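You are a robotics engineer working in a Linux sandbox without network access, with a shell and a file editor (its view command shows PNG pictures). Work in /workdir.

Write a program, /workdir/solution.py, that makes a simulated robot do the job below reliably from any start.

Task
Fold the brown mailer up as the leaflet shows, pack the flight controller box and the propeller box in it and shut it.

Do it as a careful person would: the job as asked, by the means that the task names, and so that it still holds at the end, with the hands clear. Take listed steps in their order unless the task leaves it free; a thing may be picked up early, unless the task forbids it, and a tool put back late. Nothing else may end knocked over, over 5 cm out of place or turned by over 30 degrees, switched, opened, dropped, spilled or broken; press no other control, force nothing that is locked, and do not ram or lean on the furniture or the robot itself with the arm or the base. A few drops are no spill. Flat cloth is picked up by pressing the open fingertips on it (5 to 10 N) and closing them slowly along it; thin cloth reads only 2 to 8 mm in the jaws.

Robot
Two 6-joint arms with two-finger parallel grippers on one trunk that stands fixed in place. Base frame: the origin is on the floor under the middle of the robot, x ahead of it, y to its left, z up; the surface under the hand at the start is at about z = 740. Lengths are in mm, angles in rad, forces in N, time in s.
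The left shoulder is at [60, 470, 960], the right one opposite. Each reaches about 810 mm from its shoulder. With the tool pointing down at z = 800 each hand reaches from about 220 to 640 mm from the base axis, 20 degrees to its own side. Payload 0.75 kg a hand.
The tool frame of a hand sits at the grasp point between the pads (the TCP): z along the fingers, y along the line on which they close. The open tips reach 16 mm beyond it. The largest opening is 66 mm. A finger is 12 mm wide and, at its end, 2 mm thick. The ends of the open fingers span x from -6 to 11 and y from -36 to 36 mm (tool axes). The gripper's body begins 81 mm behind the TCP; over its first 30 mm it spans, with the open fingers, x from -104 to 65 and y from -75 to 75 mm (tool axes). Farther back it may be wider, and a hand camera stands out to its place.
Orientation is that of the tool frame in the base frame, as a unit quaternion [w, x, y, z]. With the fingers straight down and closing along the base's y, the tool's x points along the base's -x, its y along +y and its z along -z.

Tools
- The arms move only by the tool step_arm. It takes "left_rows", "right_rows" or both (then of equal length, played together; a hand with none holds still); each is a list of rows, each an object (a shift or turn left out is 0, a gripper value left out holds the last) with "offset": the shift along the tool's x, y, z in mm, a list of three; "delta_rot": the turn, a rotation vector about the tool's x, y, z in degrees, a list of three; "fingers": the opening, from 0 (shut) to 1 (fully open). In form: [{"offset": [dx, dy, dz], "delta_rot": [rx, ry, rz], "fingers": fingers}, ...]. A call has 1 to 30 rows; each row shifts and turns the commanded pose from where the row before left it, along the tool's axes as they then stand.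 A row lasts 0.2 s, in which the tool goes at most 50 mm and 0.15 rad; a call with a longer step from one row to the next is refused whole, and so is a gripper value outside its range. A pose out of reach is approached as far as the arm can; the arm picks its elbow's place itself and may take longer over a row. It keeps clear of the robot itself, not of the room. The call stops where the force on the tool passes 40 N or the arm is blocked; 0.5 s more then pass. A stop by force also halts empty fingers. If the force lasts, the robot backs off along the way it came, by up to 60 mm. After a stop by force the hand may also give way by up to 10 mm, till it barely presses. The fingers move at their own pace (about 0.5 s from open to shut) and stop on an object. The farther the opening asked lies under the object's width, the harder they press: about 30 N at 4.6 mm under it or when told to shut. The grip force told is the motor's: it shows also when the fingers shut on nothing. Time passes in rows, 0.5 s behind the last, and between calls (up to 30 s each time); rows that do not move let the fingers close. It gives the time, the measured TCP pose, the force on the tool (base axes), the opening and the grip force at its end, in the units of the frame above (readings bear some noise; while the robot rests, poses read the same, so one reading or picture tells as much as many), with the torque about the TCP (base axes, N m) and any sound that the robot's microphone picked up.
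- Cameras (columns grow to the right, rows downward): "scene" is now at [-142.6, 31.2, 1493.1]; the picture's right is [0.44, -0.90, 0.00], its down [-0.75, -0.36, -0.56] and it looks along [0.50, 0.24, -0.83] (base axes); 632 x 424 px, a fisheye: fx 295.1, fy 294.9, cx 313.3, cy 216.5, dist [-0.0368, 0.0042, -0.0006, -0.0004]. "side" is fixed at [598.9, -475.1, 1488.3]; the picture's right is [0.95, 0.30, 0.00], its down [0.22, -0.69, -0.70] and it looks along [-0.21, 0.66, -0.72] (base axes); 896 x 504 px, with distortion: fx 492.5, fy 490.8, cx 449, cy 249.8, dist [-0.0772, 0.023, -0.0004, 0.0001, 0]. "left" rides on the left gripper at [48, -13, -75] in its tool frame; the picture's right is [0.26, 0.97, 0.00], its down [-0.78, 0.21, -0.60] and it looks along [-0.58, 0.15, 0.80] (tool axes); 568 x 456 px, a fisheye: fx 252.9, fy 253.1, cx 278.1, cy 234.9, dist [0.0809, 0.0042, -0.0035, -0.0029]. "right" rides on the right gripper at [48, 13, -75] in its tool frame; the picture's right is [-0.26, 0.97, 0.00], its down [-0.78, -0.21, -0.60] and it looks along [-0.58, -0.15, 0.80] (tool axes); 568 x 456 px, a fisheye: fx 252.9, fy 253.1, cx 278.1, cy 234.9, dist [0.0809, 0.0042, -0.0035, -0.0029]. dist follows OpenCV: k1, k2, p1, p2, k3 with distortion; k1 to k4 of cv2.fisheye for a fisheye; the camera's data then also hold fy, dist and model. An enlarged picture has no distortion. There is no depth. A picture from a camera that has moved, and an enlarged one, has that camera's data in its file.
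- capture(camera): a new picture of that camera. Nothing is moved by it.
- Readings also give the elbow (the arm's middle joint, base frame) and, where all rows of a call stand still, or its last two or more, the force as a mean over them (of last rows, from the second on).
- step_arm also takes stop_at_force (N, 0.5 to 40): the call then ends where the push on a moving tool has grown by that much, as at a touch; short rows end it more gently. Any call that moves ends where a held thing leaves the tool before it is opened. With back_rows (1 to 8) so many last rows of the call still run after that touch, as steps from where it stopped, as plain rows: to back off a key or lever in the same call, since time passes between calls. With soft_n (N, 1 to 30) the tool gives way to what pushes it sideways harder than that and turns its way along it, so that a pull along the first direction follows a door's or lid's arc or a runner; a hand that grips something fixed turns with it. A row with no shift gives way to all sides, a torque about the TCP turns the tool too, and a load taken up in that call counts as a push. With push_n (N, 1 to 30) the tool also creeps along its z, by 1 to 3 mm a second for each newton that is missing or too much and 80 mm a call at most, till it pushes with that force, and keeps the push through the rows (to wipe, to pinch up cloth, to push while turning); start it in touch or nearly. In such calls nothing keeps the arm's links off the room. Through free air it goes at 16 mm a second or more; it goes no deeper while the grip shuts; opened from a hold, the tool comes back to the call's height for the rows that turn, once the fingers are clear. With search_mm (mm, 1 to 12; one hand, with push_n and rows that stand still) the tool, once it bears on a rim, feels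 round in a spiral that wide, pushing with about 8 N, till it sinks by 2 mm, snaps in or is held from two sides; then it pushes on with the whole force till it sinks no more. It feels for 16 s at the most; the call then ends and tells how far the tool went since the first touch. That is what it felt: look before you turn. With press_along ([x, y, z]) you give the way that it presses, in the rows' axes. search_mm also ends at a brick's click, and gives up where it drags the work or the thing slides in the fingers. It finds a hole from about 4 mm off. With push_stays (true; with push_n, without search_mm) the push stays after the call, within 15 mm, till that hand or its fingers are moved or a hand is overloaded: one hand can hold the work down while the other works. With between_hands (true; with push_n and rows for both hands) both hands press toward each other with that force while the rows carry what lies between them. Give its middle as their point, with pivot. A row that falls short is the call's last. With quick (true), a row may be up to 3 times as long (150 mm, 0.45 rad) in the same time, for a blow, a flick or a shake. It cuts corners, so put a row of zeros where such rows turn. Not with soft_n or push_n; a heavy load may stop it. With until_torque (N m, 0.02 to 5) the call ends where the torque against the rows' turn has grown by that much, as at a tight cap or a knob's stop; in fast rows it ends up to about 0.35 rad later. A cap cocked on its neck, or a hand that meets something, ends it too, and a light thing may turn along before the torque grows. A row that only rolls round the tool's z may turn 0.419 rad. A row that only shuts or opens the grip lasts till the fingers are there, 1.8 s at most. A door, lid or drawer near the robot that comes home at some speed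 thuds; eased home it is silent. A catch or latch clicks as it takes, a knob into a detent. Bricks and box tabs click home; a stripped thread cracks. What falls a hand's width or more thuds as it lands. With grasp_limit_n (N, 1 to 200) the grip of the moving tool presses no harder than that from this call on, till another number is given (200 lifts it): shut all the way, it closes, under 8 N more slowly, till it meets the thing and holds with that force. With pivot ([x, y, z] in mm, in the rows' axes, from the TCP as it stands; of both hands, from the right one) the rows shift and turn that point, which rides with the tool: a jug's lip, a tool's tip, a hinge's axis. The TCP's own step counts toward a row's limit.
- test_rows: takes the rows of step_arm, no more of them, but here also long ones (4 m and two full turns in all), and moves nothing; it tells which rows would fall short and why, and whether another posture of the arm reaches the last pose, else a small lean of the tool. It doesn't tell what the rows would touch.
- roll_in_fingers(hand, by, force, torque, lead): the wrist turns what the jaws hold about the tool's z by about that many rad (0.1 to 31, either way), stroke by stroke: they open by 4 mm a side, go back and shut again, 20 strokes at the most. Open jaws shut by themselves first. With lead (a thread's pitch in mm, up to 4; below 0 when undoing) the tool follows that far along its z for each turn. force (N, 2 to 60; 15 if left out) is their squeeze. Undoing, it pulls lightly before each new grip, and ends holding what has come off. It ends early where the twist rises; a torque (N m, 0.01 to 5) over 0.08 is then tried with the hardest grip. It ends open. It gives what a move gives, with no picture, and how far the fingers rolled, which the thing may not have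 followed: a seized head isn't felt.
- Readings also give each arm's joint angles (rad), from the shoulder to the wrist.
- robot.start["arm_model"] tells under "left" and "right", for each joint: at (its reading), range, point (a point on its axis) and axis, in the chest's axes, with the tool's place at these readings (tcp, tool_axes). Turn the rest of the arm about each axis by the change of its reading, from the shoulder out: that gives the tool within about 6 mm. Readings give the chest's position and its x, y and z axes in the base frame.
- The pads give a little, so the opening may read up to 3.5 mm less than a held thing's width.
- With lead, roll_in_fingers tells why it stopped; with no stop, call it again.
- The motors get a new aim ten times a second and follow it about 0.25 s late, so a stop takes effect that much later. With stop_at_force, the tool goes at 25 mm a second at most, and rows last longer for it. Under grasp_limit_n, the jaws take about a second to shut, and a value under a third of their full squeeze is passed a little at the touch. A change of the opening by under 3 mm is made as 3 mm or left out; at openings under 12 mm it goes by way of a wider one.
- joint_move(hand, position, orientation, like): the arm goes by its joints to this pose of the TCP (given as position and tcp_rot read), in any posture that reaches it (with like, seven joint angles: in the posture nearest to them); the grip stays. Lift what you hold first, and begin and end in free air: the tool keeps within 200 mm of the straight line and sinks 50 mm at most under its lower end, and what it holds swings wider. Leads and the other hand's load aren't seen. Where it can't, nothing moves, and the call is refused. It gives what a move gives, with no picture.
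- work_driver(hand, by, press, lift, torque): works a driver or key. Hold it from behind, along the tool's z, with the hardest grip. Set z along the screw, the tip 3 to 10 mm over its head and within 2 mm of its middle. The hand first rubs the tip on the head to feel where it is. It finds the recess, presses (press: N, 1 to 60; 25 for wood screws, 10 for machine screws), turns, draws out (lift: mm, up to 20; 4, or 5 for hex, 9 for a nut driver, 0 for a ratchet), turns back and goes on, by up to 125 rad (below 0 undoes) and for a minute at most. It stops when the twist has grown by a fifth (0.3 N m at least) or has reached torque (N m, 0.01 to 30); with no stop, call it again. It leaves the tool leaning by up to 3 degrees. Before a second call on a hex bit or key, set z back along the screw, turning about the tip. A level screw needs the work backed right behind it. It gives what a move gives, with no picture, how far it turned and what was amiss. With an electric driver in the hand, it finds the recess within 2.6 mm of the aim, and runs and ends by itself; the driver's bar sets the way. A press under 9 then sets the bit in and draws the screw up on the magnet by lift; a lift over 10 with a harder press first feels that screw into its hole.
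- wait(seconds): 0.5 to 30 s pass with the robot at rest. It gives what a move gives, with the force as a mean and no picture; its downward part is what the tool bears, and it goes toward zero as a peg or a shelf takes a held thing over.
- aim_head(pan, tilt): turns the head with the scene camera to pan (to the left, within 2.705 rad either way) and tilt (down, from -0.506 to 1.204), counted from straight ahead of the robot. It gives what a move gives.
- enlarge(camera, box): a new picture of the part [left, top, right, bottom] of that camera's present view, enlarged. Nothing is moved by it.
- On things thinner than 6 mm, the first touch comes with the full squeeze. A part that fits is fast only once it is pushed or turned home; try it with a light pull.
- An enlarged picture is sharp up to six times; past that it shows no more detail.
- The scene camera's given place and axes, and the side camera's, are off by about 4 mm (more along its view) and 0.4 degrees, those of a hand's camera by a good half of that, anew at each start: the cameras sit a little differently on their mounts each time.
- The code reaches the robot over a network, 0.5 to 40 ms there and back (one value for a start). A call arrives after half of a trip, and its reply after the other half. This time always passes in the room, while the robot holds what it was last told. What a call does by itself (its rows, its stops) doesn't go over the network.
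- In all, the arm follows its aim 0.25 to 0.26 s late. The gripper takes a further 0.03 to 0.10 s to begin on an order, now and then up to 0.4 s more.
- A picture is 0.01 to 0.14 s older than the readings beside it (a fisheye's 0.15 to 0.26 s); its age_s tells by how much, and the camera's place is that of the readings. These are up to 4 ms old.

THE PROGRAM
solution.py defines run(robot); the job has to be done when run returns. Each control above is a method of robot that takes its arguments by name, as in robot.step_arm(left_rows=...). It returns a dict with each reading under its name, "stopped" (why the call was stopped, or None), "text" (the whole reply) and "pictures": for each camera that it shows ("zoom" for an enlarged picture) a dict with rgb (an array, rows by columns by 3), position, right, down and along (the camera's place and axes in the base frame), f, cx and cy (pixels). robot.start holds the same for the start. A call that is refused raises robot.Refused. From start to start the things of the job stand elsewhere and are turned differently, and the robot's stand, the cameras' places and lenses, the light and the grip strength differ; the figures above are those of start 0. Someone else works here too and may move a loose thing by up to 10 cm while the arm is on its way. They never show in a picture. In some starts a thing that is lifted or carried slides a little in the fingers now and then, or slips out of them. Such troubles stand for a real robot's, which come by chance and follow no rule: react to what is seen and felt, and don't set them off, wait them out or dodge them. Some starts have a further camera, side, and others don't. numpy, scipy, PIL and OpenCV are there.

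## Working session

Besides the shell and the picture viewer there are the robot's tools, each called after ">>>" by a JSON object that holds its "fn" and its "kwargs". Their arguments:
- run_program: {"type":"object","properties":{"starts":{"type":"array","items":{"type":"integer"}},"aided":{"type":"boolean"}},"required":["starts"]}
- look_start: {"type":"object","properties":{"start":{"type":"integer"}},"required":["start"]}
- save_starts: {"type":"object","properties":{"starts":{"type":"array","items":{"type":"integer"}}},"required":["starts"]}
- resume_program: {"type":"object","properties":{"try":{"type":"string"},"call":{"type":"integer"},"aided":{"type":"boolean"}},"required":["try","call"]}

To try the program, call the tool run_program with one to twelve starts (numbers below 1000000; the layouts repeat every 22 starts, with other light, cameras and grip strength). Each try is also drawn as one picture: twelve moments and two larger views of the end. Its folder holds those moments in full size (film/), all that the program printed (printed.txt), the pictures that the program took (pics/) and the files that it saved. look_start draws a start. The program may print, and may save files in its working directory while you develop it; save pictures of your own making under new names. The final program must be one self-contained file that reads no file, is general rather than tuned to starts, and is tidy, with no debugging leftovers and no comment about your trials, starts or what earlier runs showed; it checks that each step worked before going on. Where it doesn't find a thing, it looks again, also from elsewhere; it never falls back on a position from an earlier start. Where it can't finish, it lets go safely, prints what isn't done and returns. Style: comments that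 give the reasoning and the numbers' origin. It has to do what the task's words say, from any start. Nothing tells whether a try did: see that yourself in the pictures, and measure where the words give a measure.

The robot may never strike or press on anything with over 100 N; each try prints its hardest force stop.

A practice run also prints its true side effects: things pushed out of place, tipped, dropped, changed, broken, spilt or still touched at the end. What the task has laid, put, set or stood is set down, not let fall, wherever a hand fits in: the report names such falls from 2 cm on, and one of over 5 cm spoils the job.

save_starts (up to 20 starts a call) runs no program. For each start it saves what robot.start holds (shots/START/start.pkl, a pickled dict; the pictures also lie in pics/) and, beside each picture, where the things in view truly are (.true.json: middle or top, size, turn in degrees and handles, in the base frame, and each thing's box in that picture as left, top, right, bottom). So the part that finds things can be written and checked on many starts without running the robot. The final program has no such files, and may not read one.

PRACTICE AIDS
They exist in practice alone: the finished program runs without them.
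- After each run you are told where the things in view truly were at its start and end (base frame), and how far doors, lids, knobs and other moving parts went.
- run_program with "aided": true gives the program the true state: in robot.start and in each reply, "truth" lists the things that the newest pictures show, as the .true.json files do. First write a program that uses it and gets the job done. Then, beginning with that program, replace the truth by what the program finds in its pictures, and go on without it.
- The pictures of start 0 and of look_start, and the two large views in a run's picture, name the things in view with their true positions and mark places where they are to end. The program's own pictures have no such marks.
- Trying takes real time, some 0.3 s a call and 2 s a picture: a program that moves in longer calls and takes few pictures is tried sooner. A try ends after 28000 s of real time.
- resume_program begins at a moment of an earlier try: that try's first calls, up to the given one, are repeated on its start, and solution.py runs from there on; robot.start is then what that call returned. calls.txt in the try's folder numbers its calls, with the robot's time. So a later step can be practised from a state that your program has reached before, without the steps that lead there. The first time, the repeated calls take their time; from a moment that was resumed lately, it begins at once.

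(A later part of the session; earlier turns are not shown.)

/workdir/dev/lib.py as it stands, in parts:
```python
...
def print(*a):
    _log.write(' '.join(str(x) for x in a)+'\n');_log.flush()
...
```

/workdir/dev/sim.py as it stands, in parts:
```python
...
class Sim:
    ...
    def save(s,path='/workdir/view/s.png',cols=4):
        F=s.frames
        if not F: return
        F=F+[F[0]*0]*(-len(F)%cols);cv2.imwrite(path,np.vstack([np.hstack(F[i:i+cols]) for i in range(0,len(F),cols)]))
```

>>> {"fn": "run_program", "kwargs": {"starts": [412,413,414,415,416,417,418,419,420,421], "aided": false}}

```text
start 412: the program ran to its end; ended at 944 s after 399 calls; force stops 0; side effects: none; picture: runs/062_start412/film.png
truly, at the start (base frame, mm): brown mailer middle [372.0, 79.0, 741.0], turned -61.0 degrees; flight controller box middle [295.0, -166.0, 749.0], turned -104.0 degrees; brown mailer inside top [375.0, 81.0, 743.0], turned -61.0 degrees; propeller box middle [341.0, 465.0, 749.0], turned 19.0 degrees; brown mailer left back ear middle [391.0, 222.0, 741.0], turned to 0.0 degrees (shut 90.0, open 0.0); brown mailer left inner wall middle [277.0, 248.0, 741.0], turned to 0.0 degrees (shut 90.0, open 0.0); brown mailer left wall top middle [293.0, 218.0, 741.0], turned to 0.0 degrees (shut 90.0, open 0.0); brown mailer left lid wing middle [473.0, 256.0, 741.0], turned to 0.0 degrees (shut 90.0, open 0.0); brown mailer left outer wall middle [310.0, 188.0, 741.0], turned to -0.0 degrees (shut 90.0, open 0.0); brown mailer right front ear middle [352.0, -64.0, 741.0], turned to -0.0 degrees (shut 90.0, open 0.0); brown mailer front wall middle [295.0, 36.0, 741.0], turned to 0.0 degrees (shut 90.0, open 0.0); brown mailer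 right outer wall middle [433.0, -30.0, 741.0], turned to -0.0 degrees (shut 90.0, open 0.0); brown mailer back wall middle [448.0, 122.0, 741.0], turned to -0.0 degrees (shut 90.0, open 0.0); brown mailer right wall top middle [450.0, -60.0, 741.0], turned to 0.0 degrees (shut 90.0, open 0.0); brown mailer left front ear middle [240.0, 137.0, 741.0], turned to -0.0 degrees (shut 90.0, open 0.0); brown mailer lid middle [524.0, 164.0, 741.0], turned to -0.0 degrees (shut 90.0, open 0.0)
truly, at the end (base frame, mm): brown mailer middle [384.0, 68.0, 741.0], turned -91.0 degrees; flight controller box middle [384.0, 36.0, 752.0], turned 180.0 degrees; brown mailer inside top [388.0, 68.0, 743.0], turned -91.0 degrees; propeller box middle [385.0, 103.0, 752.0], turned -3.0 degrees; small red pack middle [298.0, -295.0, 749.0], turned -87.0 degrees; small white pack middle [298.0, -347.0, 749.0], turned -94.0 degrees; small blue pack middle [378.0, -295.0, 749.0], turned -92.0 degrees; small red pack middle [378.0, -347.0, 749.0], turned -93.0 degrees; small blue pack middle [298.0, -243.0, 749.0], turned -88.0 degrees; small white pack middle [378.0, -243.0, 749.0], turned -86.0 degrees; pack caddy middle [501.0, -295.0, 745.0], turned -90.0 degrees; brown mailer right wall top middle [382.0, -22.0, 805.0], turned to 81.5 degrees (shut 90.0, open 0.0); brown mailer right front ear middle [350.0, -21.0, 772.0], turned to 89.5 degrees (shut 90.0, open 0.0); brown mailer right outer wall middle [382.0, -26.0, 773.0], turned to 89.6 degrees (shut 90.0, open 0.0); brown mailer right inner wall middle [382.0, -18.0, 775.0], turned to 97.8 degrees (shut 90.0, open 0.0); brown mailer right lid wing middle [383.0, -11.0, 779.0], turned to 97.9 degrees (shut 90.0, open 0.0)
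truly, parts that move: brown mailer left back ear turns from 90 (shut) to 0 (open) degrees: 0 at the start, -71.4 to 172 on the way, 89.5 at the end; brown mailer left inner wall turns from 90 (shut) to 0 (open) degrees: 0 at the start, -0.1 to 110.8 on the way, 97.2 at the end; brown mailer left wall top turns from 90 (shut) to 0 (open) degrees: 0 at the start, 0 to 98.9 on the way, 82.1 at the end; brown mailer left lid wing turns from 90 (shut) to 0 (open) degrees: 0 at the start, -21.1 to 172 on the way, 96.4 at the end; brown mailer left outer wall turns from 90 (shut) to 0 (open) degrees: -0 at the start, -3.2 to 90.5 on the way, 89.6 at the end; brown mailer right front ear turns from 90 (shut) to 0 (open) degrees: -0 at the start, -40.5 to 172 on the way, 89.5 at the end; brown mailer front wall turns from 90 (shut) to 0 (open) degrees: 0 at the start, 0 to 150 on the way, 89.2 at the end; brown mailer right outer wall turns from 90 (shut) to 0 (open) degrees: -0 at the start, -0.1 to 90.5 on the way, 89.6 at the end
The mailer is folded, packed and shut.

start 413: the program ran to its end; ended at 1126 s after 489 calls; force stops 1, the hardest at 40 N; side effects: none; picture: runs/062_start413/film.png
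truly, at the start (base frame, mm): brown mailer middle [360.0, 110.0, 741.0], turned -112.0 degrees; flight controller box middle [398.0, -146.0, 749.0], turned 117.0 degrees; brown mailer inside top [363.0, 109.0, 743.0], turned -112.0 degrees; propeller box middle [283.0, 364.0, 749.0], turned -66.0 degrees; brown mailer right wall top middle [300.0, -38.0, 741.0], turned to 0.0 degrees (shut 90.0, open 0.0); brown mailer right outer wall middle [313.0, -6.0, 741.0], turned to -0.0 degrees (shut 90.0, open 0.0); brown mailer right inner wall middle [287.0, -70.0, 741.0], turned to 0.0 degrees (shut 90.0, open 0.0); brown mailer right front ear middle [236.0, 36.0, 741.0], turned to -0.0 degrees (shut 90.0, open 0.0); brown mailer right back ear middle [397.0, -29.0, 741.0], turned to 0.0 degrees (shut 90.0, open 0.0); brown mailer front wall middle [278.0, 143.0, 741.0], turned to 0.0 degrees (shut 90.0, open 0.0); brown mailer back wall middle [441.0, 77.0, 741.0], turned to -0.0 degrees (shut 90.0, open 0.0); brown mailer right lid wing middle [483.0, -53.0, 741.0], turned to 0.0 degrees (shut 90.0, open 0.0); small blue pack middle [298.0, -243.0, 749.0], turned -88.0 degrees; brown mailer left front ear middle [322.0, 249.0, 741.0], turned to -0.0 degrees (shut 90.0, open 0.0); brown mailer left wall top middle [419.0, 259.0, 741.0], turned to 0.0 degrees (shut 90.0, open 0.0); brown mailer left outer wall middle [406.0, 226.0, 741.0], turned to -0.0 degrees (shut 90.0, open 0.0)
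truly, at the end (base frame, mm): brown mailer middle [369.0, 71.0, 741.0], turned -96.0 degrees; flight controller box middle [361.0, 42.0, 752.0], turned 174.0 degrees; brown mailer inside top [373.0, 71.0, 743.0], turned -96.0 degrees; propeller box middle [375.0, 111.0, 752.0], turned 174.0 degrees; small red pack middle [298.0, -295.0, 749.0], turned -87.0 degrees; small white pack middle [298.0, -347.0, 749.0], turned -94.0 degrees; small blue pack middle [378.0, -295.0, 749.0], turned -92.0 degrees; small red pack middle [378.0, -347.0, 749.0], turned -93.0 degrees; small blue pack middle [298.0, -243.0, 749.0], turned -88.0 degrees; small white pack middle [378.0, -243.0, 749.0], turned -86.0 degrees; pack caddy middle [501.0, -295.0, 745.0], turned -90.0 degrees; brown mailer right wall top middle [361.0, -18.0, 805.0], turned to 81.1 degrees (shut 90.0, open 0.0); brown mailer right outer wall middle [360.0, -22.0, 773.0], turned to 89.6 degrees (shut 90.0, open 0.0); brown mailer right front ear middle [329.0, -15.0, 772.0], turned to 89.5 degrees (shut 90.0, open 0.0); brown mailer right inner wall middle [361.0, -15.0, 775.0], turned to 98.1 degrees (shut 90.0, open 0.0); brown mailer right back ear middle [391.0, -21.0, 771.0], turned to 89.5 degrees (shut 90.0, open 0.0)
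truly, parts that move: brown mailer right wall top turns from 90 (shut) to 0 (open) degrees: 0 at the start, -1.6 to 97.9 on the way, 81.1 at the end; brown mailer right outer wall turns from 90 (shut) to 0 (open) degrees: -0 at the start, -0.1 to 90.5 on the way, 89.6 at the end; brown mailer right inner wall turns from 90 (shut) to 0 (open) degrees: 0 at the start, -0.2 to 107.7 on the way, 98.1 at the end; brown mailer right front ear turns from 90 (shut) to 0 (open) degrees: -0 at the start, -41.5 to 172 on the way, 89.5 at the end; brown mailer right back ear turns from 90 (shut) to 0 (open) degrees: 0 at the start, -73.3 to 172 on the way, 89.5 at the end; brown mailer front wall turns from 90 (shut) to 0 (open) degrees: 0 at the start, 0 to 150.2 on the way, 89.2 at the end; brown mailer back wall turns from 90 (shut) to 0 (open) degrees: -0 at the start, -0.1 to 159.5 on the way, 91.2 at the end; brown mailer right lid wing turns from 90 (shut) to 0 (open) degrees: 0 at the start, 0 to 172 on the way, 95 at the end
moving the flight controller box: the flight controller box is not in the fingers
locking the left side wall: stopped in row 2 (right hand): the force on the tool passed its limit at 40 N (the readings are from after the stop); the commanded pose is now the measured one
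The mailer is folded, packed and shut.

start 414: the program ran to its end; ended at 1067 s after 459 calls; force stops 1, the hardest at 40 N; side effects: none; picture: runs/062_start414/film.png
truly, at the start (base frame, mm): brown mailer middle [399.0, 131.0, 741.0], turned -45.0 degrees; flight controller box middle [331.0, -158.0, 749.0], turned -141.0 degrees; brown mailer inside top [402.0, 134.0, 743.0], turned -45.0 degrees; propeller box middle [350.0, 441.0, 749.0], turned -125.0 degrees; brown mailer left back ear middle [379.0, 274.0, 741.0], turned to 0.0 degrees (shut 90.0, open 0.0); brown mailer left lid wing middle [448.0, 329.0, 741.0], turned to 0.0 degrees (shut 90.0, open 0.0); brown mailer left wall top middle [286.0, 244.0, 741.0], turned to 0.0 degrees (shut 90.0, open 0.0); brown mailer left outer wall middle [311.0, 219.0, 741.0], turned to -0.0 degrees (shut 90.0, open 0.0); brown mailer left inner wall middle [261.0, 268.0, 741.0], turned to 0.0 degrees (shut 90.0, open 0.0); brown mailer right front ear middle [420.0, -11.0, 741.0], turned to -0.0 degrees (shut 90.0, open 0.0); brown mailer back wall middle [461.0, 194.0, 741.0], turned to -0.0 degrees (shut 90.0, open 0.0); brown mailer front wall middle [338.0, 69.0, 741.0], turned to 0.0 degrees (shut 90.0, open 0.0); brown mailer lid middle [522.0, 255.0, 741.0], turned to -0.0 degrees (shut 90.0, open 0.0); brown mailer left front ear middle [257.0, 150.0, 741.0], turned to -0.0 degrees (shut 90.0, open 0.0); brown mailer right outer wall middle [488.0, 43.0, 741.0], turned to -0.0 degrees (shut 90.0, open 0.0); brown mailer right wall top middle [513.0, 18.0, 741.0], turned to 0.0 degrees (shut 90.0, open 0.0)
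truly, at the end (base frame, mm): brown mailer middle [379.0, 69.0, 741.0], turned -97.0 degrees; flight controller box middle [372.0, 37.0, 752.0], turned 173.0 degrees; brown mailer inside top [383.0, 69.0, 743.0], turned -97.0 degrees; propeller box middle [385.0, 103.0, 752.0], turned 173.0 degrees; small red pack middle [298.0, -295.0, 749.0], turned -87.0 degrees; small white pack middle [298.0, -347.0, 749.0], turned -94.0 degrees; small blue pack middle [378.0, -295.0, 749.0], turned -92.0 degrees; small red pack middle [378.0, -347.0, 749.0], turned -93.0 degrees; small blue pack middle [298.0, -243.0, 749.0], turned -88.0 degrees; small white pack middle [378.0, -243.0, 749.0], turned -86.0 degrees; pack caddy middle [501.0, -295.0, 745.0], turned -90.0 degrees; brown mailer right wall top middle [369.0, -20.0, 805.0], turned to 81.4 degrees (shut 90.0, open 0.0); brown mailer right outer wall middle [368.0, -24.0, 773.0], turned to 89.6 degrees (shut 90.0, open 0.0); brown mailer right front ear middle [337.0, -17.0, 772.0], turned to 89.5 degrees (shut 90.0, open 0.0); brown mailer right inner wall middle [369.0, -17.0, 775.0], turned to 97.9 degrees (shut 90.0, open 0.0); brown mailer right back ear middle [399.0, -24.0, 771.0], turned to 89.5 degrees (shut 90.0, open 0.0)
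truly, parts that move: brown mailer left back ear turns from 90 (shut) to 0 (open) degrees: 0 at the start, -71.1 to 171.4 on the way, 89.5 at the end; brown mailer left lid wing turns from 90 (shut) to 0 (open) degrees: 0 at the start, -0.1 to 172 on the way, 95.4 at the end; brown mailer left wall top turns from 90 (shut) to 0 (open) degrees: 0 at the start, 0 to 98.9 on the way, 81.5 at the end; brown mailer left outer wall turns from 90 (shut) to 0 (open) degrees: -0 at the start, -1.7 to 90.5 on the way, 89.6 at the end; brown mailer left inner wall turns from 90 (shut) to 0 (open) degrees: 0 at the start, -0.1 to 110.3 on the way, 97.7 at the end; brown mailer right front ear turns from 90 (shut) to 0 (open) degrees: -0 at the start, -42.9 to 172 on the way, 89.5 at the end; brown mailer back wall turns from 90 (shut) to 0 (open) degrees: -0 at the start, -0.1 to 158.9 on the way, 91.2 at the end; brown mailer front wall turns from 90 (shut) to 0 (open) degrees: 0 at the start, 0 to 150.5 on the way, 89.2 at the end
raising the front wall: stopped in row 6 (right hand): the force on the tool passed its limit at 40 N (the readings are from after the stop); the commanded pose is now the measured one
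The mailer is folded, packed and shut.

start 415: the program ran to its end; ended at 967 s after 414 calls; force stops 0; side effects: none; picture: runs/062_start415/film.png
truly, at the start (base frame, mm): brown mailer middle [328.0, 109.0, 741.0], turned -121.0 degrees; flight controller box middle [388.0, -170.0, 749.0], turned -22.0 degrees; brown mailer inside top [331.0, 107.0, 743.0], turned -121.0 degrees; propeller box middle [324.0, 376.0, 749.0], turned -22.0 degrees; brown mailer left inner wall middle [428.0, 276.0, 741.0], turned to 0.0 degrees (shut 90.0, open 0.0); brown mailer left wall top middle [410.0, 246.0, 741.0], turned to 0.0 degrees (shut 90.0, open 0.0); brown mailer left outer wall middle [392.0, 216.0, 741.0], turned to -0.0 degrees (shut 90.0, open 0.0); brown mailer left front ear middle [313.0, 252.0, 741.0], turned to -0.0 degrees (shut 90.0, open 0.0); brown mailer left back ear middle [461.0, 163.0, 741.0], turned to 0.0 degrees (shut 90.0, open 0.0); brown mailer right outer wall middle [263.0, 2.0, 741.0], turned to -0.0 degrees (shut 90.0, open 0.0); brown mailer right wall top middle [245.0, -28.0, 741.0], turned to 0.0 degrees (shut 90.0, open 0.0); brown mailer right back ear middle [343.0, -34.0, 741.0], turned to 0.0 degrees (shut 90.0, open 0.0); brown mailer right inner wall middle [228.0, -57.0, 741.0], turned to 0.0 degrees (shut 90.0, open 0.0); brown mailer right front ear middle [194.0, 55.0, 741.0], turned to -0.0 degrees (shut 90.0, open 0.0); brown mailer front wall middle [252.0, 154.0, 741.0], turned to 0.0 degrees (shut 90.0, open 0.0); brown mailer back wall middle [403.0, 64.0, 741.0], turned to -0.0 degrees (shut 90.0, open 0.0)
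truly, at the end (base frame, mm): brown mailer middle [371.0, 65.0, 741.0], turned -92.0 degrees; flight controller box middle [372.0, 36.0, 752.0], turned -2.0 degrees; brown mailer inside top [375.0, 65.0, 743.0], turned -92.0 degrees; propeller box middle [373.0, 99.0, 752.0], turned 178.0 degrees; small blue pack middle [328.0, -295.0, 749.0], turned -92.0 degrees; small red pack middle [328.0, -347.0, 749.0], turned -93.0 degrees; small red pack middle [248.0, -295.0, 749.0], turned -87.0 degrees; small white pack middle [248.0, -347.0, 749.0], turned -94.0 degrees; small white pack middle [328.0, -243.0, 749.0], turned -86.0 degrees; small blue pack middle [248.0, -243.0, 749.0], turned -88.0 degrees; pack caddy middle [451.0, -295.0, 745.0], turned -90.0 degrees; brown mailer right wall top middle [369.0, -25.0, 805.0], turned to 80.4 degrees (shut 90.0, open 0.0); brown mailer right outer wall middle [369.0, -29.0, 773.0], turned to 89.6 degrees (shut 90.0, open 0.0); brown mailer right front ear middle [337.0, -24.0, 772.0], turned to 89.5 degrees (shut 90.0, open 0.0); brown mailer right inner wall middle [369.0, -22.0, 775.0], turned to 98.9 degrees (shut 90.0, open 0.0); brown mailer right lid wing middle [370.0, -14.0, 779.0], turned to 98.3 degrees (shut 90.0, open 0.0)
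truly, parts that move: brown mailer left inner wall turns from 90 (shut) to 0 (open) degrees: 0 at the start, -0.8 to 101.1 on the way, 97.3 at the end; brown mailer left wall top turns from 90 (shut) to 0 (open) degrees: 0 at the start, -0.3 to 98.9 on the way, 82 at the end; brown mailer left outer wall turns from 90 (shut) to 0 (open) degrees: -0 at the start, -2.4 to 90.5 on the way, 89.6 at the end; brown mailer left front ear turns from 90 (shut) to 0 (open) degrees: -0 at the start, -37.5 to 172 on the way, 89.5 at the end; brown mailer left back ear turns from 90 (shut) to 0 (open) degrees: 0 at the start, -70.5 to 169.2 on the way, 89.5 at the end; brown mailer right outer wall turns from 90 (shut) to 0 (open) degrees: -0 at the start, -0.1 to 90.5 on the way, 89.6 at the end; brown mailer right wall top turns from 90 (shut) to 0 (open) degrees: 0 at the start, 0 to 98.6 on the way, 80.4 at the end; brown mailer right back ear turns from 90 (shut) to 0 (open) degrees: 0 at the start, -70.5 to 170.9 on the way, 89.5 at the end
The mailer is folded, packed and shut.

start 416: the program ran to its end; ended at 1114 s after 490 calls; force stops 0; side effects: none; picture: runs/062_start416/film.png
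truly, at the start (base frame, mm): brown mailer middle [407.0, 248.0, 741.0], turned -168.0 degrees; flight controller box middle [350.0, -111.0, 749.0], turned -147.0 degrees; brown mailer inside top [407.0, 244.0, 743.0], turned -168.0 degrees; propeller box middle [356.0, 465.0, 749.0], turned -125.0 degrees; brown mailer right lid wing middle [341.0, 55.0, 741.0], turned to 0.0 degrees (shut 90.0, open 0.0); brown mailer front wall middle [388.0, 334.0, 741.0], turned to 0.0 degrees (shut 90.0, open 0.0); brown mailer right front ear middle [276.0, 308.0, 741.0], turned to -0.0 degrees (shut 90.0, open 0.0); brown mailer right back ear middle [313.0, 139.0, 741.0], turned to 0.0 degrees (shut 90.0, open 0.0); brown mailer lid middle [444.0, 78.0, 741.0], turned to -0.0 degrees (shut 90.0, open 0.0); brown mailer tuck flap middle [462.0, -3.0, 741.0], turned to -0.0 degrees (shut 90.0, open 0.0); brown mailer left front ear middle [500.0, 358.0, 741.0], turned to -0.0 degrees (shut 90.0, open 0.0); brown mailer right outer wall middle [284.0, 221.0, 741.0], turned to -0.0 degrees (shut 90.0, open 0.0); brown mailer back wall middle [426.0, 162.0, 741.0], turned to -0.0 degrees (shut 90.0, open 0.0); brown mailer right wall top middle [250.0, 214.0, 741.0], turned to 0.0 degrees (shut 90.0, open 0.0); brown mailer right inner wall middle [217.0, 207.0, 741.0], turned to 0.0 degrees (shut 90.0, open 0.0); small blue pack middle [248.0, -243.0, 749.0], turned -88.0 degrees
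truly, at the end (base frame, mm): brown mailer middle [385.0, 64.0, 741.0], turned -92.0 degrees; flight controller box middle [382.0, 36.0, 752.0], turned 178.0 degrees; brown mailer inside top [389.0, 64.0, 743.0], turned -92.0 degrees; propeller box middle [388.0, 102.0, 752.0], turned 176.0 degrees; small blue pack middle [328.0, -295.0, 749.0], turned -92.0 degrees; small red pack middle [328.0, -347.0, 749.0], turned -93.0 degrees; small red pack middle [248.0, -295.0, 749.0], turned -87.0 degrees; small white pack middle [248.0, -347.0, 749.0], turned -94.0 degrees; small white pack middle [328.0, -243.0, 749.0], turned -86.0 degrees; small blue pack middle [248.0, -243.0, 749.0], turned -88.0 degrees; pack caddy middle [451.0, -295.0, 745.0], turned -90.0 degrees; brown mailer right wall top middle [382.0, -26.0, 805.0], turned to 80.8 degrees (shut 90.0, open 0.0); brown mailer right outer wall middle [382.0, -29.0, 773.0], turned to 89.6 degrees (shut 90.0, open 0.0); brown mailer right front ear middle [350.0, -24.0, 772.0], turned to 89.5 degrees (shut 90.0, open 0.0); brown mailer right inner wall middle [382.0, -22.0, 775.0], turned to 98.4 degrees (shut 90.0, open 0.0); brown mailer right lid wing middle [383.0, -15.0, 779.0], turned to 97.5 degrees (shut 90.0, open 0.0)
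truly, parts that move: brown mailer right lid wing turns from 90 (shut) to 0 (open) degrees: 0 at the start, 0 to 172 on the way, 97.5 at the end; brown mailer front wall turns from 90 (shut) to 0 (open) degrees: 0 at the start, 0 to 149.8 on the way, 89.2 at the end; brown mailer right front ear turns from 90 (shut) to 0 (open) degrees: -0 at the start, -39.8 to 172 on the way, 89.5 at the end; brown mailer right back ear turns from 90 (shut) to 0 (open) degrees: 0 at the start, -71.9 to 168 on the way, 89.5 at the end; brown mailer lid turns from 90 (shut) to 0 (open) degrees: -0 at the start, -56.5 to 91.3 on the way, 91.2 at the end; brown mailer tuck flap turns from 90 (shut) to 0 (open) degrees: -0 at the start, -0 to 134.7 on the way, 88.4 at the end; brown mailer left front ear turns from 90 (shut) to 0 (open) degrees: -0 at the start, -37.5 to 172 on the way, 89.5 at the end; brown mailer right outer wall turns from 90 (shut) to 0 (open) degrees: -0 at the start, -0.1 to 90.5 on the way, 89.6 at the end
The mailer is folded, packed and shut.

start 417: the program ran to its end; ended at 1042 s after 454 calls; force stops 0; side effects: none; picture: runs/062_start417/film.png
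truly, at the start (base frame, mm): brown mailer middle [344.0, 130.0, 741.0], turned -83.0 degrees; flight controller box middle [377.0, -171.0, 749.0], turned -123.0 degrees; brown mailer inside top [348.0, 130.0, 743.0], turned -83.0 degrees; propeller box middle [488.0, 363.0, 749.0], turned 87.0 degrees; brown mailer right wall top middle [363.0, -29.0, 741.0], turned to 0.0 degrees (shut 90.0, open 0.0); brown mailer right outer wall middle [359.0, 6.0, 741.0], turned to -0.0 degrees (shut 90.0, open 0.0); brown mailer right inner wall middle [367.0, -63.0, 741.0], turned to 0.0 degrees (shut 90.0, open 0.0); brown mailer right front ear middle [272.0, 5.0, 741.0], turned to -0.0 degrees (shut 90.0, open 0.0); brown mailer right back ear middle [444.0, 26.0, 741.0], turned to 0.0 degrees (shut 90.0, open 0.0); brown mailer front wall middle [257.0, 119.0, 741.0], turned to 0.0 degrees (shut 90.0, open 0.0); brown mailer back wall middle [432.0, 140.0, 741.0], turned to -0.0 degrees (shut 90.0, open 0.0); brown mailer right lid wing middle [530.0, 46.0, 741.0], turned to 0.0 degrees (shut 90.0, open 0.0); small white pack middle [328.0, -243.0, 749.0], turned -86.0 degrees; small blue pack middle [248.0, -243.0, 749.0], turned -88.0 degrees; brown mailer left inner wall middle [321.0, 322.0, 741.0], turned to 0.0 degrees (shut 90.0, open 0.0); brown mailer lid middle [518.0, 150.0, 741.0], turned to -0.0 degrees (shut 90.0, open 0.0)
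truly, at the end (base frame, mm): brown mailer middle [378.0, 63.0, 741.0], turned -93.0 degrees; flight controller box middle [374.0, 34.0, 752.0], turned 177.0 degrees; brown mailer inside top [382.0, 62.0, 743.0], turned -93.0 degrees; propeller box middle [378.0, 100.0, 752.0], turned -4.0 degrees; small red pack middle [328.0, -347.0, 749.0], turned -93.0 degrees; small blue pack middle [328.0, -295.0, 749.0], turned -92.0 degrees; small white pack middle [248.0, -347.0, 749.0], turned -94.0 degrees; small red pack middle [248.0, -295.0, 749.0], turned -87.0 degrees; small white pack middle [328.0, -243.0, 749.0], turned -86.0 degrees; small blue pack middle [248.0, -243.0, 749.0], turned -88.0 degrees; pack caddy middle [451.0, -295.0, 745.0], turned -90.0 degrees; brown mailer right wall top middle [373.0, -27.0, 805.0], turned to 81.9 degrees (shut 90.0, open 0.0); brown mailer right outer wall middle [372.0, -31.0, 773.0], turned to 89.6 degrees (shut 90.0, open 0.0); brown mailer right front ear middle [341.0, -25.0, 772.0], turned to 89.5 degrees (shut 90.0, open 0.0); brown mailer right inner wall middle [373.0, -24.0, 774.0], turned to 97.4 degrees (shut 90.0, open 0.0); brown mailer right lid wing middle [374.0, -16.0, 779.0], turned to 97.2 degrees (shut 90.0, open 0.0)
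truly, parts that move: brown mailer right wall top turns from 90 (shut) to 0 (open) degrees: 0 at the start, 0 to 99 on the way, 81.9 at the end; brown mailer right outer wall turns from 90 (shut) to 0 (open) degrees: -0 at the start, -0.1 to 90.5 on the way, 89.6 at the end; brown mailer right inner wall turns from 90 (shut) to 0 (open) degrees: 0 at the start, 0 to 100.4 on the way, 97.4 at the end; brown mailer right front ear turns from 90 (shut) to 0 (open) degrees: -0 at the start, -35.8 to 172 on the way, 89.5 at the end; brown mailer right back ear turns from 90 (shut) to 0 (open) degrees: 0 at the start, -70.4 to 171 on the way, 89.5 at the end; brown mailer front wall turns from 90 (shut) to 0 (open) degrees: 0 at the start, 0 to 148.9 on the way, 89.2 at the end; brown mailer back wall turns from 90 (shut) to 0 (open) degrees: -0 at the start, -0.1 to 158.7 on the way, 91.2 at the end; brown mailer right lid wing turns from 90 (shut) to 0 (open) degrees: 0 at the start, 0 to 172 on the way, 97.2 at the end
The mailer is folded, packed and shut.

start 418: the program ran to its end; ended at 1110 s after 486 calls; force stops 1, the hardest at 40 N; side effects: none; picture: runs/062_start418/film.png
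truly, at the start (base frame, mm): brown mailer middle [330.0, 69.0, 741.0], turned -87.0 degrees; flight controller box middle [538.0, -115.0, 749.0], turned 69.0 degrees; brown mailer inside top [334.0, 69.0, 743.0], turned -87.0 degrees; propeller box middle [361.0, 431.0, 749.0], turned -167.0 degrees; brown mailer left inner wall middle [321.0, 262.0, 741.0], turned to 0.0 degrees (shut 90.0, open 0.0); brown mailer left wall top middle [323.0, 228.0, 741.0], turned to 0.0 degrees (shut 90.0, open 0.0); brown mailer left back ear middle [411.0, 187.0, 741.0], turned to 0.0 degrees (shut 90.0, open 0.0); brown mailer left outer wall middle [324.0, 193.0, 741.0], turned to -0.0 degrees (shut 90.0, open 0.0); brown mailer left lid wing middle [500.0, 181.0, 741.0], turned to 0.0 degrees (shut 90.0, open 0.0); brown mailer left front ear middle [238.0, 180.0, 741.0], turned to -0.0 degrees (shut 90.0, open 0.0); brown mailer back wall middle [418.0, 72.0, 741.0], turned to -0.0 degrees (shut 90.0, open 0.0); brown mailer lid middle [504.0, 76.0, 741.0], turned to -0.0 degrees (shut 90.0, open 0.0); small red pack middle [378.0, -347.0, 749.0], turned -93.0 degrees; brown mailer front wall middle [242.0, 65.0, 741.0], turned to -0.0 degrees (shut 90.0, open 0.0); small white pack middle [298.0, -347.0, 749.0], turned -94.0 degrees; brown mailer tuck flap middle [586.0, 80.0, 741.0], turned to -0.0 degrees (shut 90.0, open 0.0)
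truly, at the end (base frame, mm): brown mailer middle [374.0, 70.0, 741.0], turned -93.0 degrees; flight controller box middle [371.0, 42.0, 752.0], turned -4.0 degrees; brown mailer inside top [378.0, 69.0, 743.0], turned -93.0 degrees; propeller box middle [379.0, 106.0, 752.0], turned 177.0 degrees; small red pack middle [298.0, -295.0, 749.0], turned -87.0 degrees; small white pack middle [298.0, -347.0, 749.0], turned -94.0 degrees; small blue pack middle [378.0, -295.0, 749.0], turned -92.0 degrees; small red pack middle [378.0, -347.0, 749.0], turned -93.0 degrees; small blue pack middle [298.0, -243.0, 749.0], turned -88.0 degrees; small white pack middle [378.0, -243.0, 749.0], turned -86.0 degrees; pack caddy middle [501.0, -295.0, 745.0], turned -90.0 degrees; brown mailer right wall top middle [368.0, -20.0, 805.0], turned to 82.1 degrees (shut 90.0, open 0.0); brown mailer right outer wall middle [368.0, -24.0, 773.0], turned to 89.6 degrees (shut 90.0, open 0.0); brown mailer right front ear middle [337.0, -19.0, 772.0], turned to 89.5 degrees (shut 90.0, open 0.0); brown mailer right inner wall middle [369.0, -17.0, 774.0], turned to 97.2 degrees (shut 90.0, open 0.0); brown mailer right lid wing middle [370.0, -10.0, 779.0], turned to 94.8 degrees (shut 90.0, open 0.0)
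truly, parts that move: brown mailer left inner wall turns from 90 (shut) to 0 (open) degrees: 0 at the start, -0.1 to 111.8 on the way, 99.1 at the end; brown mailer left wall top turns from 90 (shut) to 0 (open) degrees: 0 at the start, -0.1 to 97.7 on the way, 80.2 at the end; brown mailer left back ear turns from 90 (shut) to 0 (open) degrees: 0 at the start, -72.3 to 172 on the way, 89.5 at the end; brown mailer left outer wall turns from 90 (shut) to 0 (open) degrees: -0 at the start, -2.9 to 90.5 on the way, 89.6 at the end; brown mailer left lid wing turns from 90 (shut) to 0 (open) degrees: 0 at the start, -27.6 to 172 on the way, 95.4 at the end; brown mailer left front ear turns from 90 (shut) to 0 (open) degrees: -0 at the start, -40.3 to 172 on the way, 89.5 at the end; brown mailer back wall turns from 90 (shut) to 0 (open) degrees: -0 at the start, -0.1 to 159.2 on the way, 91.2 at the end; brown mailer lid turns from 90 (shut) to 0 (open) degrees: -0 at the start, -56.9 to 91.3 on the way, 91.2 at the end
raising the front wall: stopped in row 6 (right hand): the force on the tool passed its limit at 40 N (the readings are from after the stop); the commanded pose is now the measured one
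The mailer is folded, packed and shut.

start 419: the program ran to its end; ended at 1040 s after 454 calls; force stops 0; side effects: none; picture: runs/062_start419/film.png
truly, at the start (base frame, mm): brown mailer middle [406.0, 91.0, 741.0], turned -28.0 degrees; flight controller box middle [396.0, -130.0, 749.0], turned 136.0 degrees; brown mailer inside top [407.0, 95.0, 743.0], turned -28.0 degrees; propeller box middle [310.0, 434.0, 749.0], turned 49.0 degrees; brown mailer left lid wing middle [393.0, 295.0, 741.0], turned to 0.0 degrees (shut 90.0, open 0.0); brown mailer left back ear middle [344.0, 221.0, 741.0], turned to 0.0 degrees (shut 90.0, open 0.0); brown mailer front wall middle [365.0, 13.0, 741.0], turned to 0.0 degrees (shut 90.0, open 0.0); brown mailer lid middle [486.0, 246.0, 741.0], turned to -0.0 degrees (shut 90.0, open 0.0); brown mailer left front ear middle [263.0, 68.0, 741.0], turned to -0.0 degrees (shut 90.0, open 0.0); brown mailer back wall middle [446.0, 169.0, 741.0], turned to -0.0 degrees (shut 90.0, open 0.0); brown mailer tuck flap middle [525.0, 319.0, 741.0], turned to -0.0 degrees (shut 90.0, open 0.0); brown mailer left outer wall middle [295.0, 149.0, 741.0], turned to -0.0 degrees (shut 90.0, open 0.0); brown mailer left wall top middle [264.0, 165.0, 741.0], turned to 0.0 degrees (shut 90.0, open 0.0); brown mailer left inner wall middle [234.0, 181.0, 741.0], turned to 0.0 degrees (shut 90.0, open 0.0); small blue pack middle [248.0, -243.0, 749.0], turned -88.0 degrees; small white pack middle [328.0, -243.0, 749.0], turned -86.0 degrees
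truly, at the end (base frame, mm): brown mailer middle [376.0, 67.0, 741.0], turned -97.0 degrees; flight controller box middle [371.0, 37.0, 752.0], turned 172.0 degrees; brown mailer inside top [380.0, 66.0, 743.0], turned -97.0 degrees; propeller box middle [384.0, 104.0, 752.0], turned -7.0 degrees; small blue pack middle [328.0, -295.0, 749.0], turned -92.0 degrees; small red pack middle [328.0, -347.0, 749.0], turned -93.0 degrees; small white pack middle [328.0, -243.0, 749.0], turned -86.0 degrees; small red pack middle [248.0, -295.0, 749.0], turned -87.0 degrees; small white pack middle [248.0, -347.0, 749.0], turned -94.0 degrees; small blue pack middle [248.0, -243.0, 749.0], turned -88.0 degrees; pack caddy middle [451.0, -295.0, 745.0], turned -90.0 degrees; brown mailer right wall top middle [365.0, -23.0, 805.0], turned to 81.3 degrees (shut 90.0, open 0.0); brown mailer right outer wall middle [364.0, -26.0, 773.0], turned to 89.6 degrees (shut 90.0, open 0.0); brown mailer right front ear middle [333.0, -19.0, 772.0], turned to 89.5 degrees (shut 90.0, open 0.0); brown mailer right inner wall middle [365.0, -19.0, 775.0], turned to 98.0 degrees (shut 90.0, open 0.0); brown mailer right back ear middle [395.0, -26.0, 771.0], turned to 89.5 degrees (shut 90.0, open 0.0)
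truly, parts that move: brown mailer left lid wing turns from 90 (shut) to 0 (open) degrees: 0 at the start, -24.7 to 172 on the way, 95.2 at the end; brown mailer left back ear turns from 90 (shut) to 0 (open) degrees: 0 at the start, -70.1 to 171.9 on the way, 89.5 at the end; brown mailer front wall turns from 90 (shut) to 0 (open) degrees: 0 at the start, 0 to 150 on the way, 89.2 at the end; brown mailer lid turns from 90 (shut) to 0 (open) degrees: -0 at the start, -55.9 to 91.3 on the way, 91.2 at the end; brown mailer left front ear turns from 90 (shut) to 0 (open) degrees: -0 at the start, -34.5 to 172 on the way, 89.5 at the end; brown mailer back wall turns from 90 (shut) to 0 (open) degrees: -0 at the start, -0.1 to 158.6 on the way, 91.2 at the end; brown mailer tuck flap turns from 90 (shut) to 0 (open) degrees: -0 at the start, -1.4 to 134 on the way, 88.4 at the end; brown mailer left outer wall turns from 90 (shut) to 0 (open) degrees: -0 at the start, -1.9 to 90.5 on the way, 89.6 at the end
The mailer is folded, packed and shut.

start 420: the program ran to its end; ended at 1082 s after 480 calls; force stops 0; side effects: none; picture: runs/062_start420/film.png
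truly, at the start (base frame, mm): brown mailer middle [376.0, 187.0, 741.0], turned -94.0 degrees; flight controller box middle [406.0, -139.0, 749.0], turned 172.0 degrees; brown mailer inside top [380.0, 186.0, 743.0], turned -94.0 degrees; propeller box middle [543.0, 394.0, 749.0], turned -69.0 degrees; brown mailer left wall top middle [388.0, 346.0, 741.0], turned to 0.0 degrees (shut 90.0, open 0.0); brown mailer left inner wall middle [391.0, 380.0, 741.0], turned to 0.0 degrees (shut 90.0, open 0.0); brown mailer left outer wall middle [385.0, 311.0, 741.0], turned to -0.0 degrees (shut 90.0, open 0.0); brown mailer left back ear middle [471.0, 295.0, 741.0], turned to 0.0 degrees (shut 90.0, open 0.0); brown mailer left front ear middle [298.0, 308.0, 741.0], turned to -0.0 degrees (shut 90.0, open 0.0); brown mailer left lid wing middle [558.0, 278.0, 741.0], turned to 0.0 degrees (shut 90.0, open 0.0); brown mailer back wall middle [464.0, 180.0, 741.0], turned to -0.0 degrees (shut 90.0, open 0.0); brown mailer front wall middle [288.0, 193.0, 741.0], turned to 0.0 degrees (shut 90.0, open 0.0); brown mailer right inner wall middle [361.0, -7.0, 741.0], turned to 0.0 degrees (shut 90.0, open 0.0); brown mailer right wall top middle [363.0, 27.0, 741.0], turned to 0.0 degrees (shut 90.0, open 0.0); brown mailer right front ear middle [280.0, 79.0, 741.0], turned to -0.0 degrees (shut 90.0, open 0.0); brown mailer lid middle [550.0, 173.0, 741.0], turned to -0.0 degrees (shut 90.0, open 0.0)
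truly, at the end (base frame, mm): brown mailer middle [380.0, 66.0, 741.0], turned -95.0 degrees; flight controller box middle [376.0, 35.0, 752.0], turned 176.0 degrees; brown mailer inside top [384.0, 65.0, 743.0], turned -95.0 degrees; propeller box middle [386.0, 99.0, 752.0], turned 176.0 degrees; small red pack middle [298.0, -295.0, 749.0], turned -87.0 degrees; small white pack middle [298.0, -347.0, 749.0], turned -94.0 degrees; small blue pack middle [378.0, -295.0, 749.0], turned -92.0 degrees; small red pack middle [378.0, -347.0, 749.0], turned -93.0 degrees; small blue pack middle [298.0, -243.0, 749.0], turned -88.0 degrees; small white pack middle [378.0, -243.0, 749.0], turned -86.0 degrees; pack caddy middle [501.0, -295.0, 745.0], turned -90.0 degrees; brown mailer right wall top middle [372.0, -24.0, 805.0], turned to 81.9 degrees (shut 90.0, open 0.0); brown mailer right outer wall middle [372.0, -27.0, 773.0], turned to 89.6 degrees (shut 90.0, open 0.0); brown mailer right front ear middle [340.0, -21.0, 772.0], turned to 89.5 degrees (shut 90.0, open 0.0); brown mailer right inner wall middle [372.0, -20.0, 774.0], turned to 97.4 degrees (shut 90.0, open 0.0); brown mailer right back ear middle [403.0, -27.0, 771.0], turned to 89.5 degrees (shut 90.0, open 0.0)
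truly, parts that move: brown mailer left wall top turns from 90 (shut) to 0 (open) degrees: 0 at the start, 0 to 97.7 on the way, 80.4 at the end; brown mailer left inner wall turns from 90 (shut) to 0 (open) degrees: 0 at the start, 0 to 111.3 on the way, 98.9 at the end; brown mailer left outer wall turns from 90 (shut) to 0 (open) degrees: -0 at the start, -2.2 to 90.5 on the way, 89.6 at the end; brown mailer left back ear turns from 90 (shut) to 0 (open) degrees: 0 at the start, -74.3 to 171.8 on the way, 89.5 at the end; brown mailer left front ear turns from 90 (shut) to 0 (open) degrees: -0 at the start, -35.6 to 172 on the way, 89.5 at the end; brown mailer left lid wing turns from 90 (shut) to 0 (open) degrees: 0 at the start, -23.6 to 172 on the way, 95.3 at the end; brown mailer back wall turns from 90 (shut) to 0 (open) degrees: -0 at the start, -0.1 to 159.8 on the way, 91.2 at the end; brown mailer front wall turns from 90 (shut) to 0 (open) degrees: 0 at the start, 0 to 149.8 on the way, 89.2 at the end
The mailer is folded, packed and shut.

start 421: the program ran to its end; ended at 1093 s after 461 calls; force stops 0; side effects: none; picture: runs/062_start421/film.png
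truly, at the start (base frame, mm): brown mailer middle [392.0, 135.0, 741.0], turned -87.0 degrees; flight controller box middle [451.0, -175.0, 749.0], turned -166.0 degrees; brown mailer inside top [396.0, 135.0, 743.0], turned -87.0 degrees; propeller box middle [396.0, 494.0, 749.0], turned 2.0 degrees; brown mailer right front ear middle [311.0, 16.0, 741.0], turned to -0.0 degrees (shut 90.0, open 0.0); brown mailer right wall top middle [399.0, -25.0, 741.0], turned to 0.0 degrees (shut 90.0, open 0.0); brown mailer right inner wall middle [401.0, -59.0, 741.0], turned to 0.0 degrees (shut 90.0, open 0.0); brown mailer right outer wall middle [398.0, 10.0, 741.0], turned to -0.0 degrees (shut 90.0, open 0.0); brown mailer left inner wall middle [384.0, 329.0, 741.0], turned to 0.0 degrees (shut 90.0, open 0.0); brown mailer left wall top middle [385.0, 295.0, 741.0], turned to 0.0 degrees (shut 90.0, open 0.0); brown mailer front wall middle [304.0, 131.0, 741.0], turned to 0.0 degrees (shut 90.0, open 0.0); brown mailer left outer wall middle [387.0, 260.0, 741.0], turned to -0.0 degrees (shut 90.0, open 0.0); small blue pack middle [298.0, -243.0, 749.0], turned -88.0 degrees; brown mailer left back ear middle [474.0, 254.0, 741.0], turned to 0.0 degrees (shut 90.0, open 0.0); small white pack middle [378.0, -243.0, 749.0], turned -86.0 degrees; brown mailer right back ear middle [484.0, 24.0, 741.0], turned to 0.0 degrees (shut 90.0, open 0.0)
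truly, at the end (base frame, mm): brown mailer middle [380.0, 68.0, 741.0], turned -92.0 degrees; flight controller box middle [380.0, 40.0, 752.0], turned 179.0 degrees; brown mailer inside top [384.0, 68.0, 743.0], turned -92.0 degrees; propeller box middle [383.0, 106.0, 752.0], turned 179.0 degrees; small red pack middle [298.0, -295.0, 749.0], turned -87.0 degrees; small white pack middle [298.0, -347.0, 749.0], turned -94.0 degrees; small blue pack middle [378.0, -295.0, 749.0], turned -92.0 degrees; small red pack middle [378.0, -347.0, 749.0], turned -93.0 degrees; small blue pack middle [298.0, -243.0, 749.0], turned -88.0 degrees; small white pack middle [378.0, -243.0, 749.0], turned -86.0 degrees; pack caddy middle [501.0, -295.0, 745.0], turned -90.0 degrees; brown mailer right wall top middle [376.0, -22.0, 805.0], turned to 80.9 degrees (shut 90.0, open 0.0); brown mailer right outer wall middle [376.0, -25.0, 773.0], turned to 89.6 degrees (shut 90.0, open 0.0); brown mailer right front ear middle [344.0, -21.0, 772.0], turned to 89.5 degrees (shut 90.0, open 0.0); brown mailer right inner wall middle [376.0, -18.0, 775.0], turned to 98.4 degrees (shut 90.0, open 0.0); brown mailer right lid wing middle [378.0, -11.0, 779.0], turned to 96.9 degrees (shut 90.0, open 0.0)
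truly, parts that move: brown mailer right front ear turns from 90 (shut) to 0 (open) degrees: -0 at the start, -38.8 to 172 on the way, 89.5 at the end; brown mailer right wall top turns from 90 (shut) to 0 (open) degrees: 0 at the start, 0 to 97.9 on the way, 80.9 at the end; brown mailer right inner wall turns from 90 (shut) to 0 (open) degrees: 0 at the start, -0.1 to 107.8 on the way, 98.4 at the end; brown mailer right outer wall turns from 90 (shut) to 0 (open) degrees: -0 at the start, -0.1 to 90.5 on the way, 89.6 at the end; brown mailer left inner wall turns from 90 (shut) to 0 (open) degrees: 0 at the start, -0.5 to 106.1 on the way, 98.7 at the end; brown mailer left wall top turns from 90 (shut) to 0 (open) degrees: 0 at the start, -0.6 to 97.9 on the way, 80.6 at the end; brown mailer front wall turns from 90 (shut) to 0 (open) degrees: 0 at the start, 0 to 149.5 on the way, 89.2 at the end; brown mailer left outer wall turns from 90 (shut) to 0 (open) degrees: -0 at the start, -2.6 to 90.1 on the way, 89.6 at the end
The mailer is folded, packed and shut.
```

```bash
cd /workdir && ls runs/062_start412 runs/062_start412/film && ls runs/062_start412/pics | tail -12 && for s in 412 413 414 415 416 417 418 419 420 421; do echo "== $s"; cat runs/062_start$s/printed.txt; done; python3 -c "
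from PIL import Image
print(Image.open('runs/062_start412/film.png').size)"
```

```text
runs/062_start412:
calls.txt
film
film.png
pics
printed.txt
solution.py

runs/062_start412/film:
00_0s.png
01_41s.png
02_68s.png
03_113s.png
04_146s.png
05_211s.png
06_285s.png
07_398s.png
08_500s.png
09_690s.png
10_812s.png
11_944s.png
407_zoom.json
407_zoom.png
409_zoom.json
409_zoom.png
416_zoom.json
416_zoom.png
420_right.json
420_right.png
439_zoom.json
439_zoom.png
442_right.json
442_right.png
== 412
The mailer is folded, packed and shut.
== 413
moving the flight controller box: the flight controller box is not in the fingers
locking the left side wall: stopped in row 2 (right hand): the force on the tool passed its limit at 40 N (the readings are from after the stop); the commanded pose is now the measured one
The mailer is folded, packed and shut.
== 414
raising the front wall: stopped in row 6 (right hand): the force on the tool passed its limit at 40 N (the readings are from after the stop); the commanded pose is now the measured one
The mailer is folded, packed and shut.
== 415
The mailer is folded, packed and shut.
== 416
The mailer is folded, packed and shut.
== 417
The mailer is folded, packed and shut.
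== 418
raising the front wall: stopped in row 6 (right hand): the force on the tool passed its limit at 40 N (the readings are from after the stop); the commanded pose is now the measured one
The mailer is folded, packed and shut.
== 419
The mailer is folded, packed and shut.
== 420
The mailer is folded, packed and shut.
== 421
The mailer is folded, packed and shut.
(1280, 1000)
```

View /workdir/runs/062_start413/film.png

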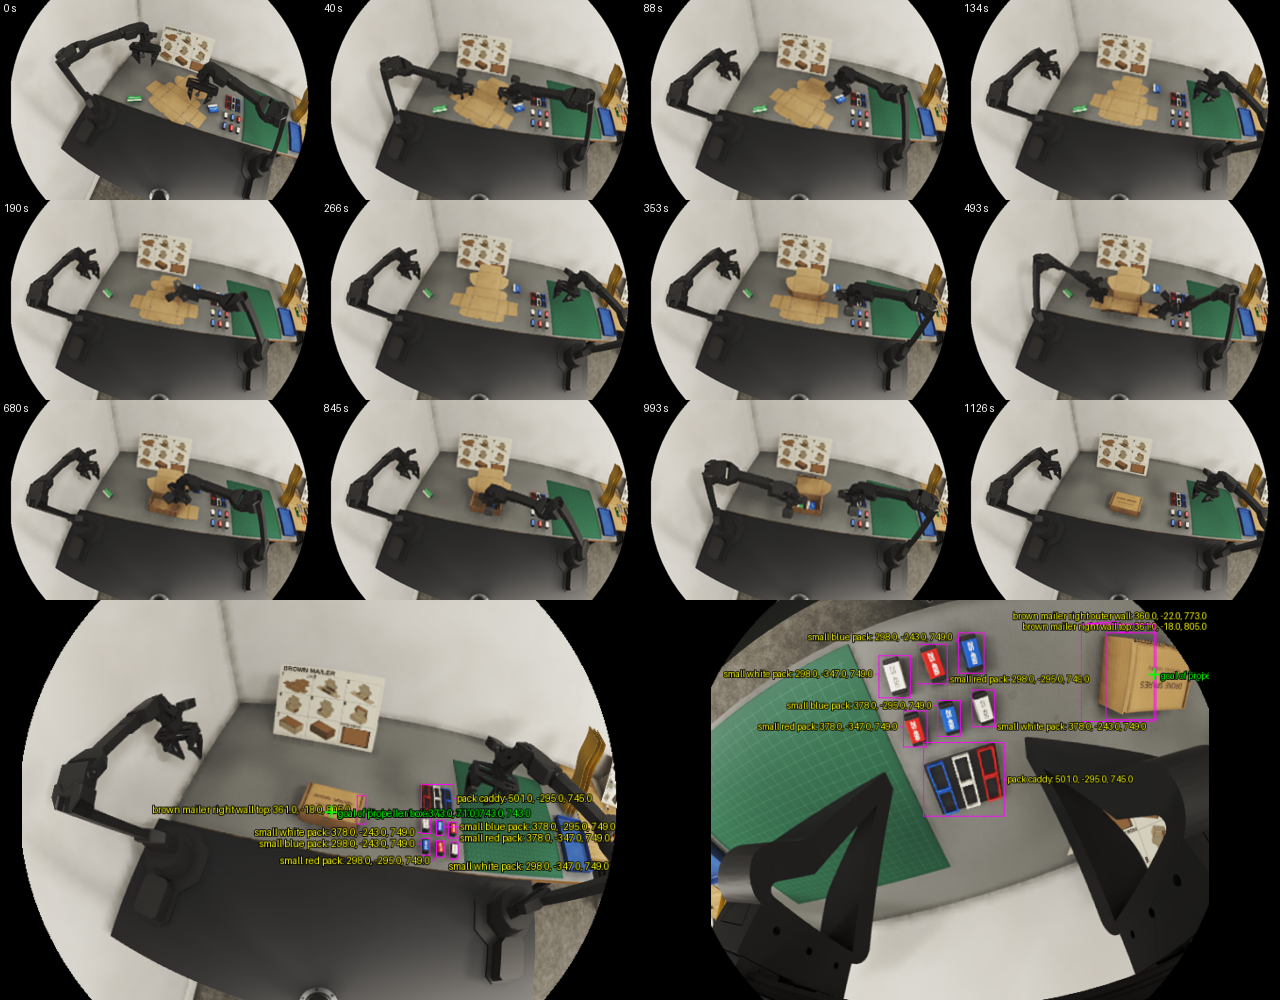

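```bash
cd /workdir && python3 - <<'E'
import glob
from PIL import Image, ImageDraw
W,H=380,300
M=Image.new('RGB',(5*W,2*H))
for i,s in enumerate(range(412,422)):
    f=sorted(glob.glob(f'runs/062_start{s}/pics/*_zoom.png'))[-1]
    im=Image.open(f).convert('RGB'); print(s,f,im.size)
    im.thumbnail((W,H)); ImageDraw.Draw(im).text((4,4),str(s),fill=(255,255,0))
    M.paste(im,((i%5)*W,(i//5)*H))
M.save('view/end062_zoom.png')
M=Image.new('RGB',(5*W,2*H))
for i,s in enumerate(range(412,422)):
    f=sorted(glob.glob(f'runs/062_start{s}/film/11_*.png'))[-1]
    im=Image.open(f).convert('RGB'); w,h=im.size
    im=im.crop((int(w*.40),int(h*.36),int(w*.66),int(h*.66))).resize((W,H),Image.LANCZOS)
    ImageDraw.Draw(im).text((4,4),str(s),fill=(255,255,0))
    M.paste(im,((i%5)*W,(i//5)*H))
M.save('view/end062_film.png')
E
```

```text
412 runs/062_start412/pics/439_zoom.png (632, 632)
413 runs/062_start413/pics/532_zoom.png (632, 632)
414 runs/062_start414/pics/502_zoom.png (632, 632)
415 runs/062_start415/pics/456_zoom.png (632, 632)
416 runs/062_start416/pics/536_zoom.png (632, 632)
417 runs/062_start417/pics/498_zoom.png (632, 632)
418 runs/062_start418/pics/529_zoom.png (632, 632)
419 runs/062_start419/pics/498_zoom.png (632, 632)
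420 runs/062_start420/pics/525_zoom.png (632, 632)
421 runs/062_start421/pics/504_zoom.png (632, 632)
```

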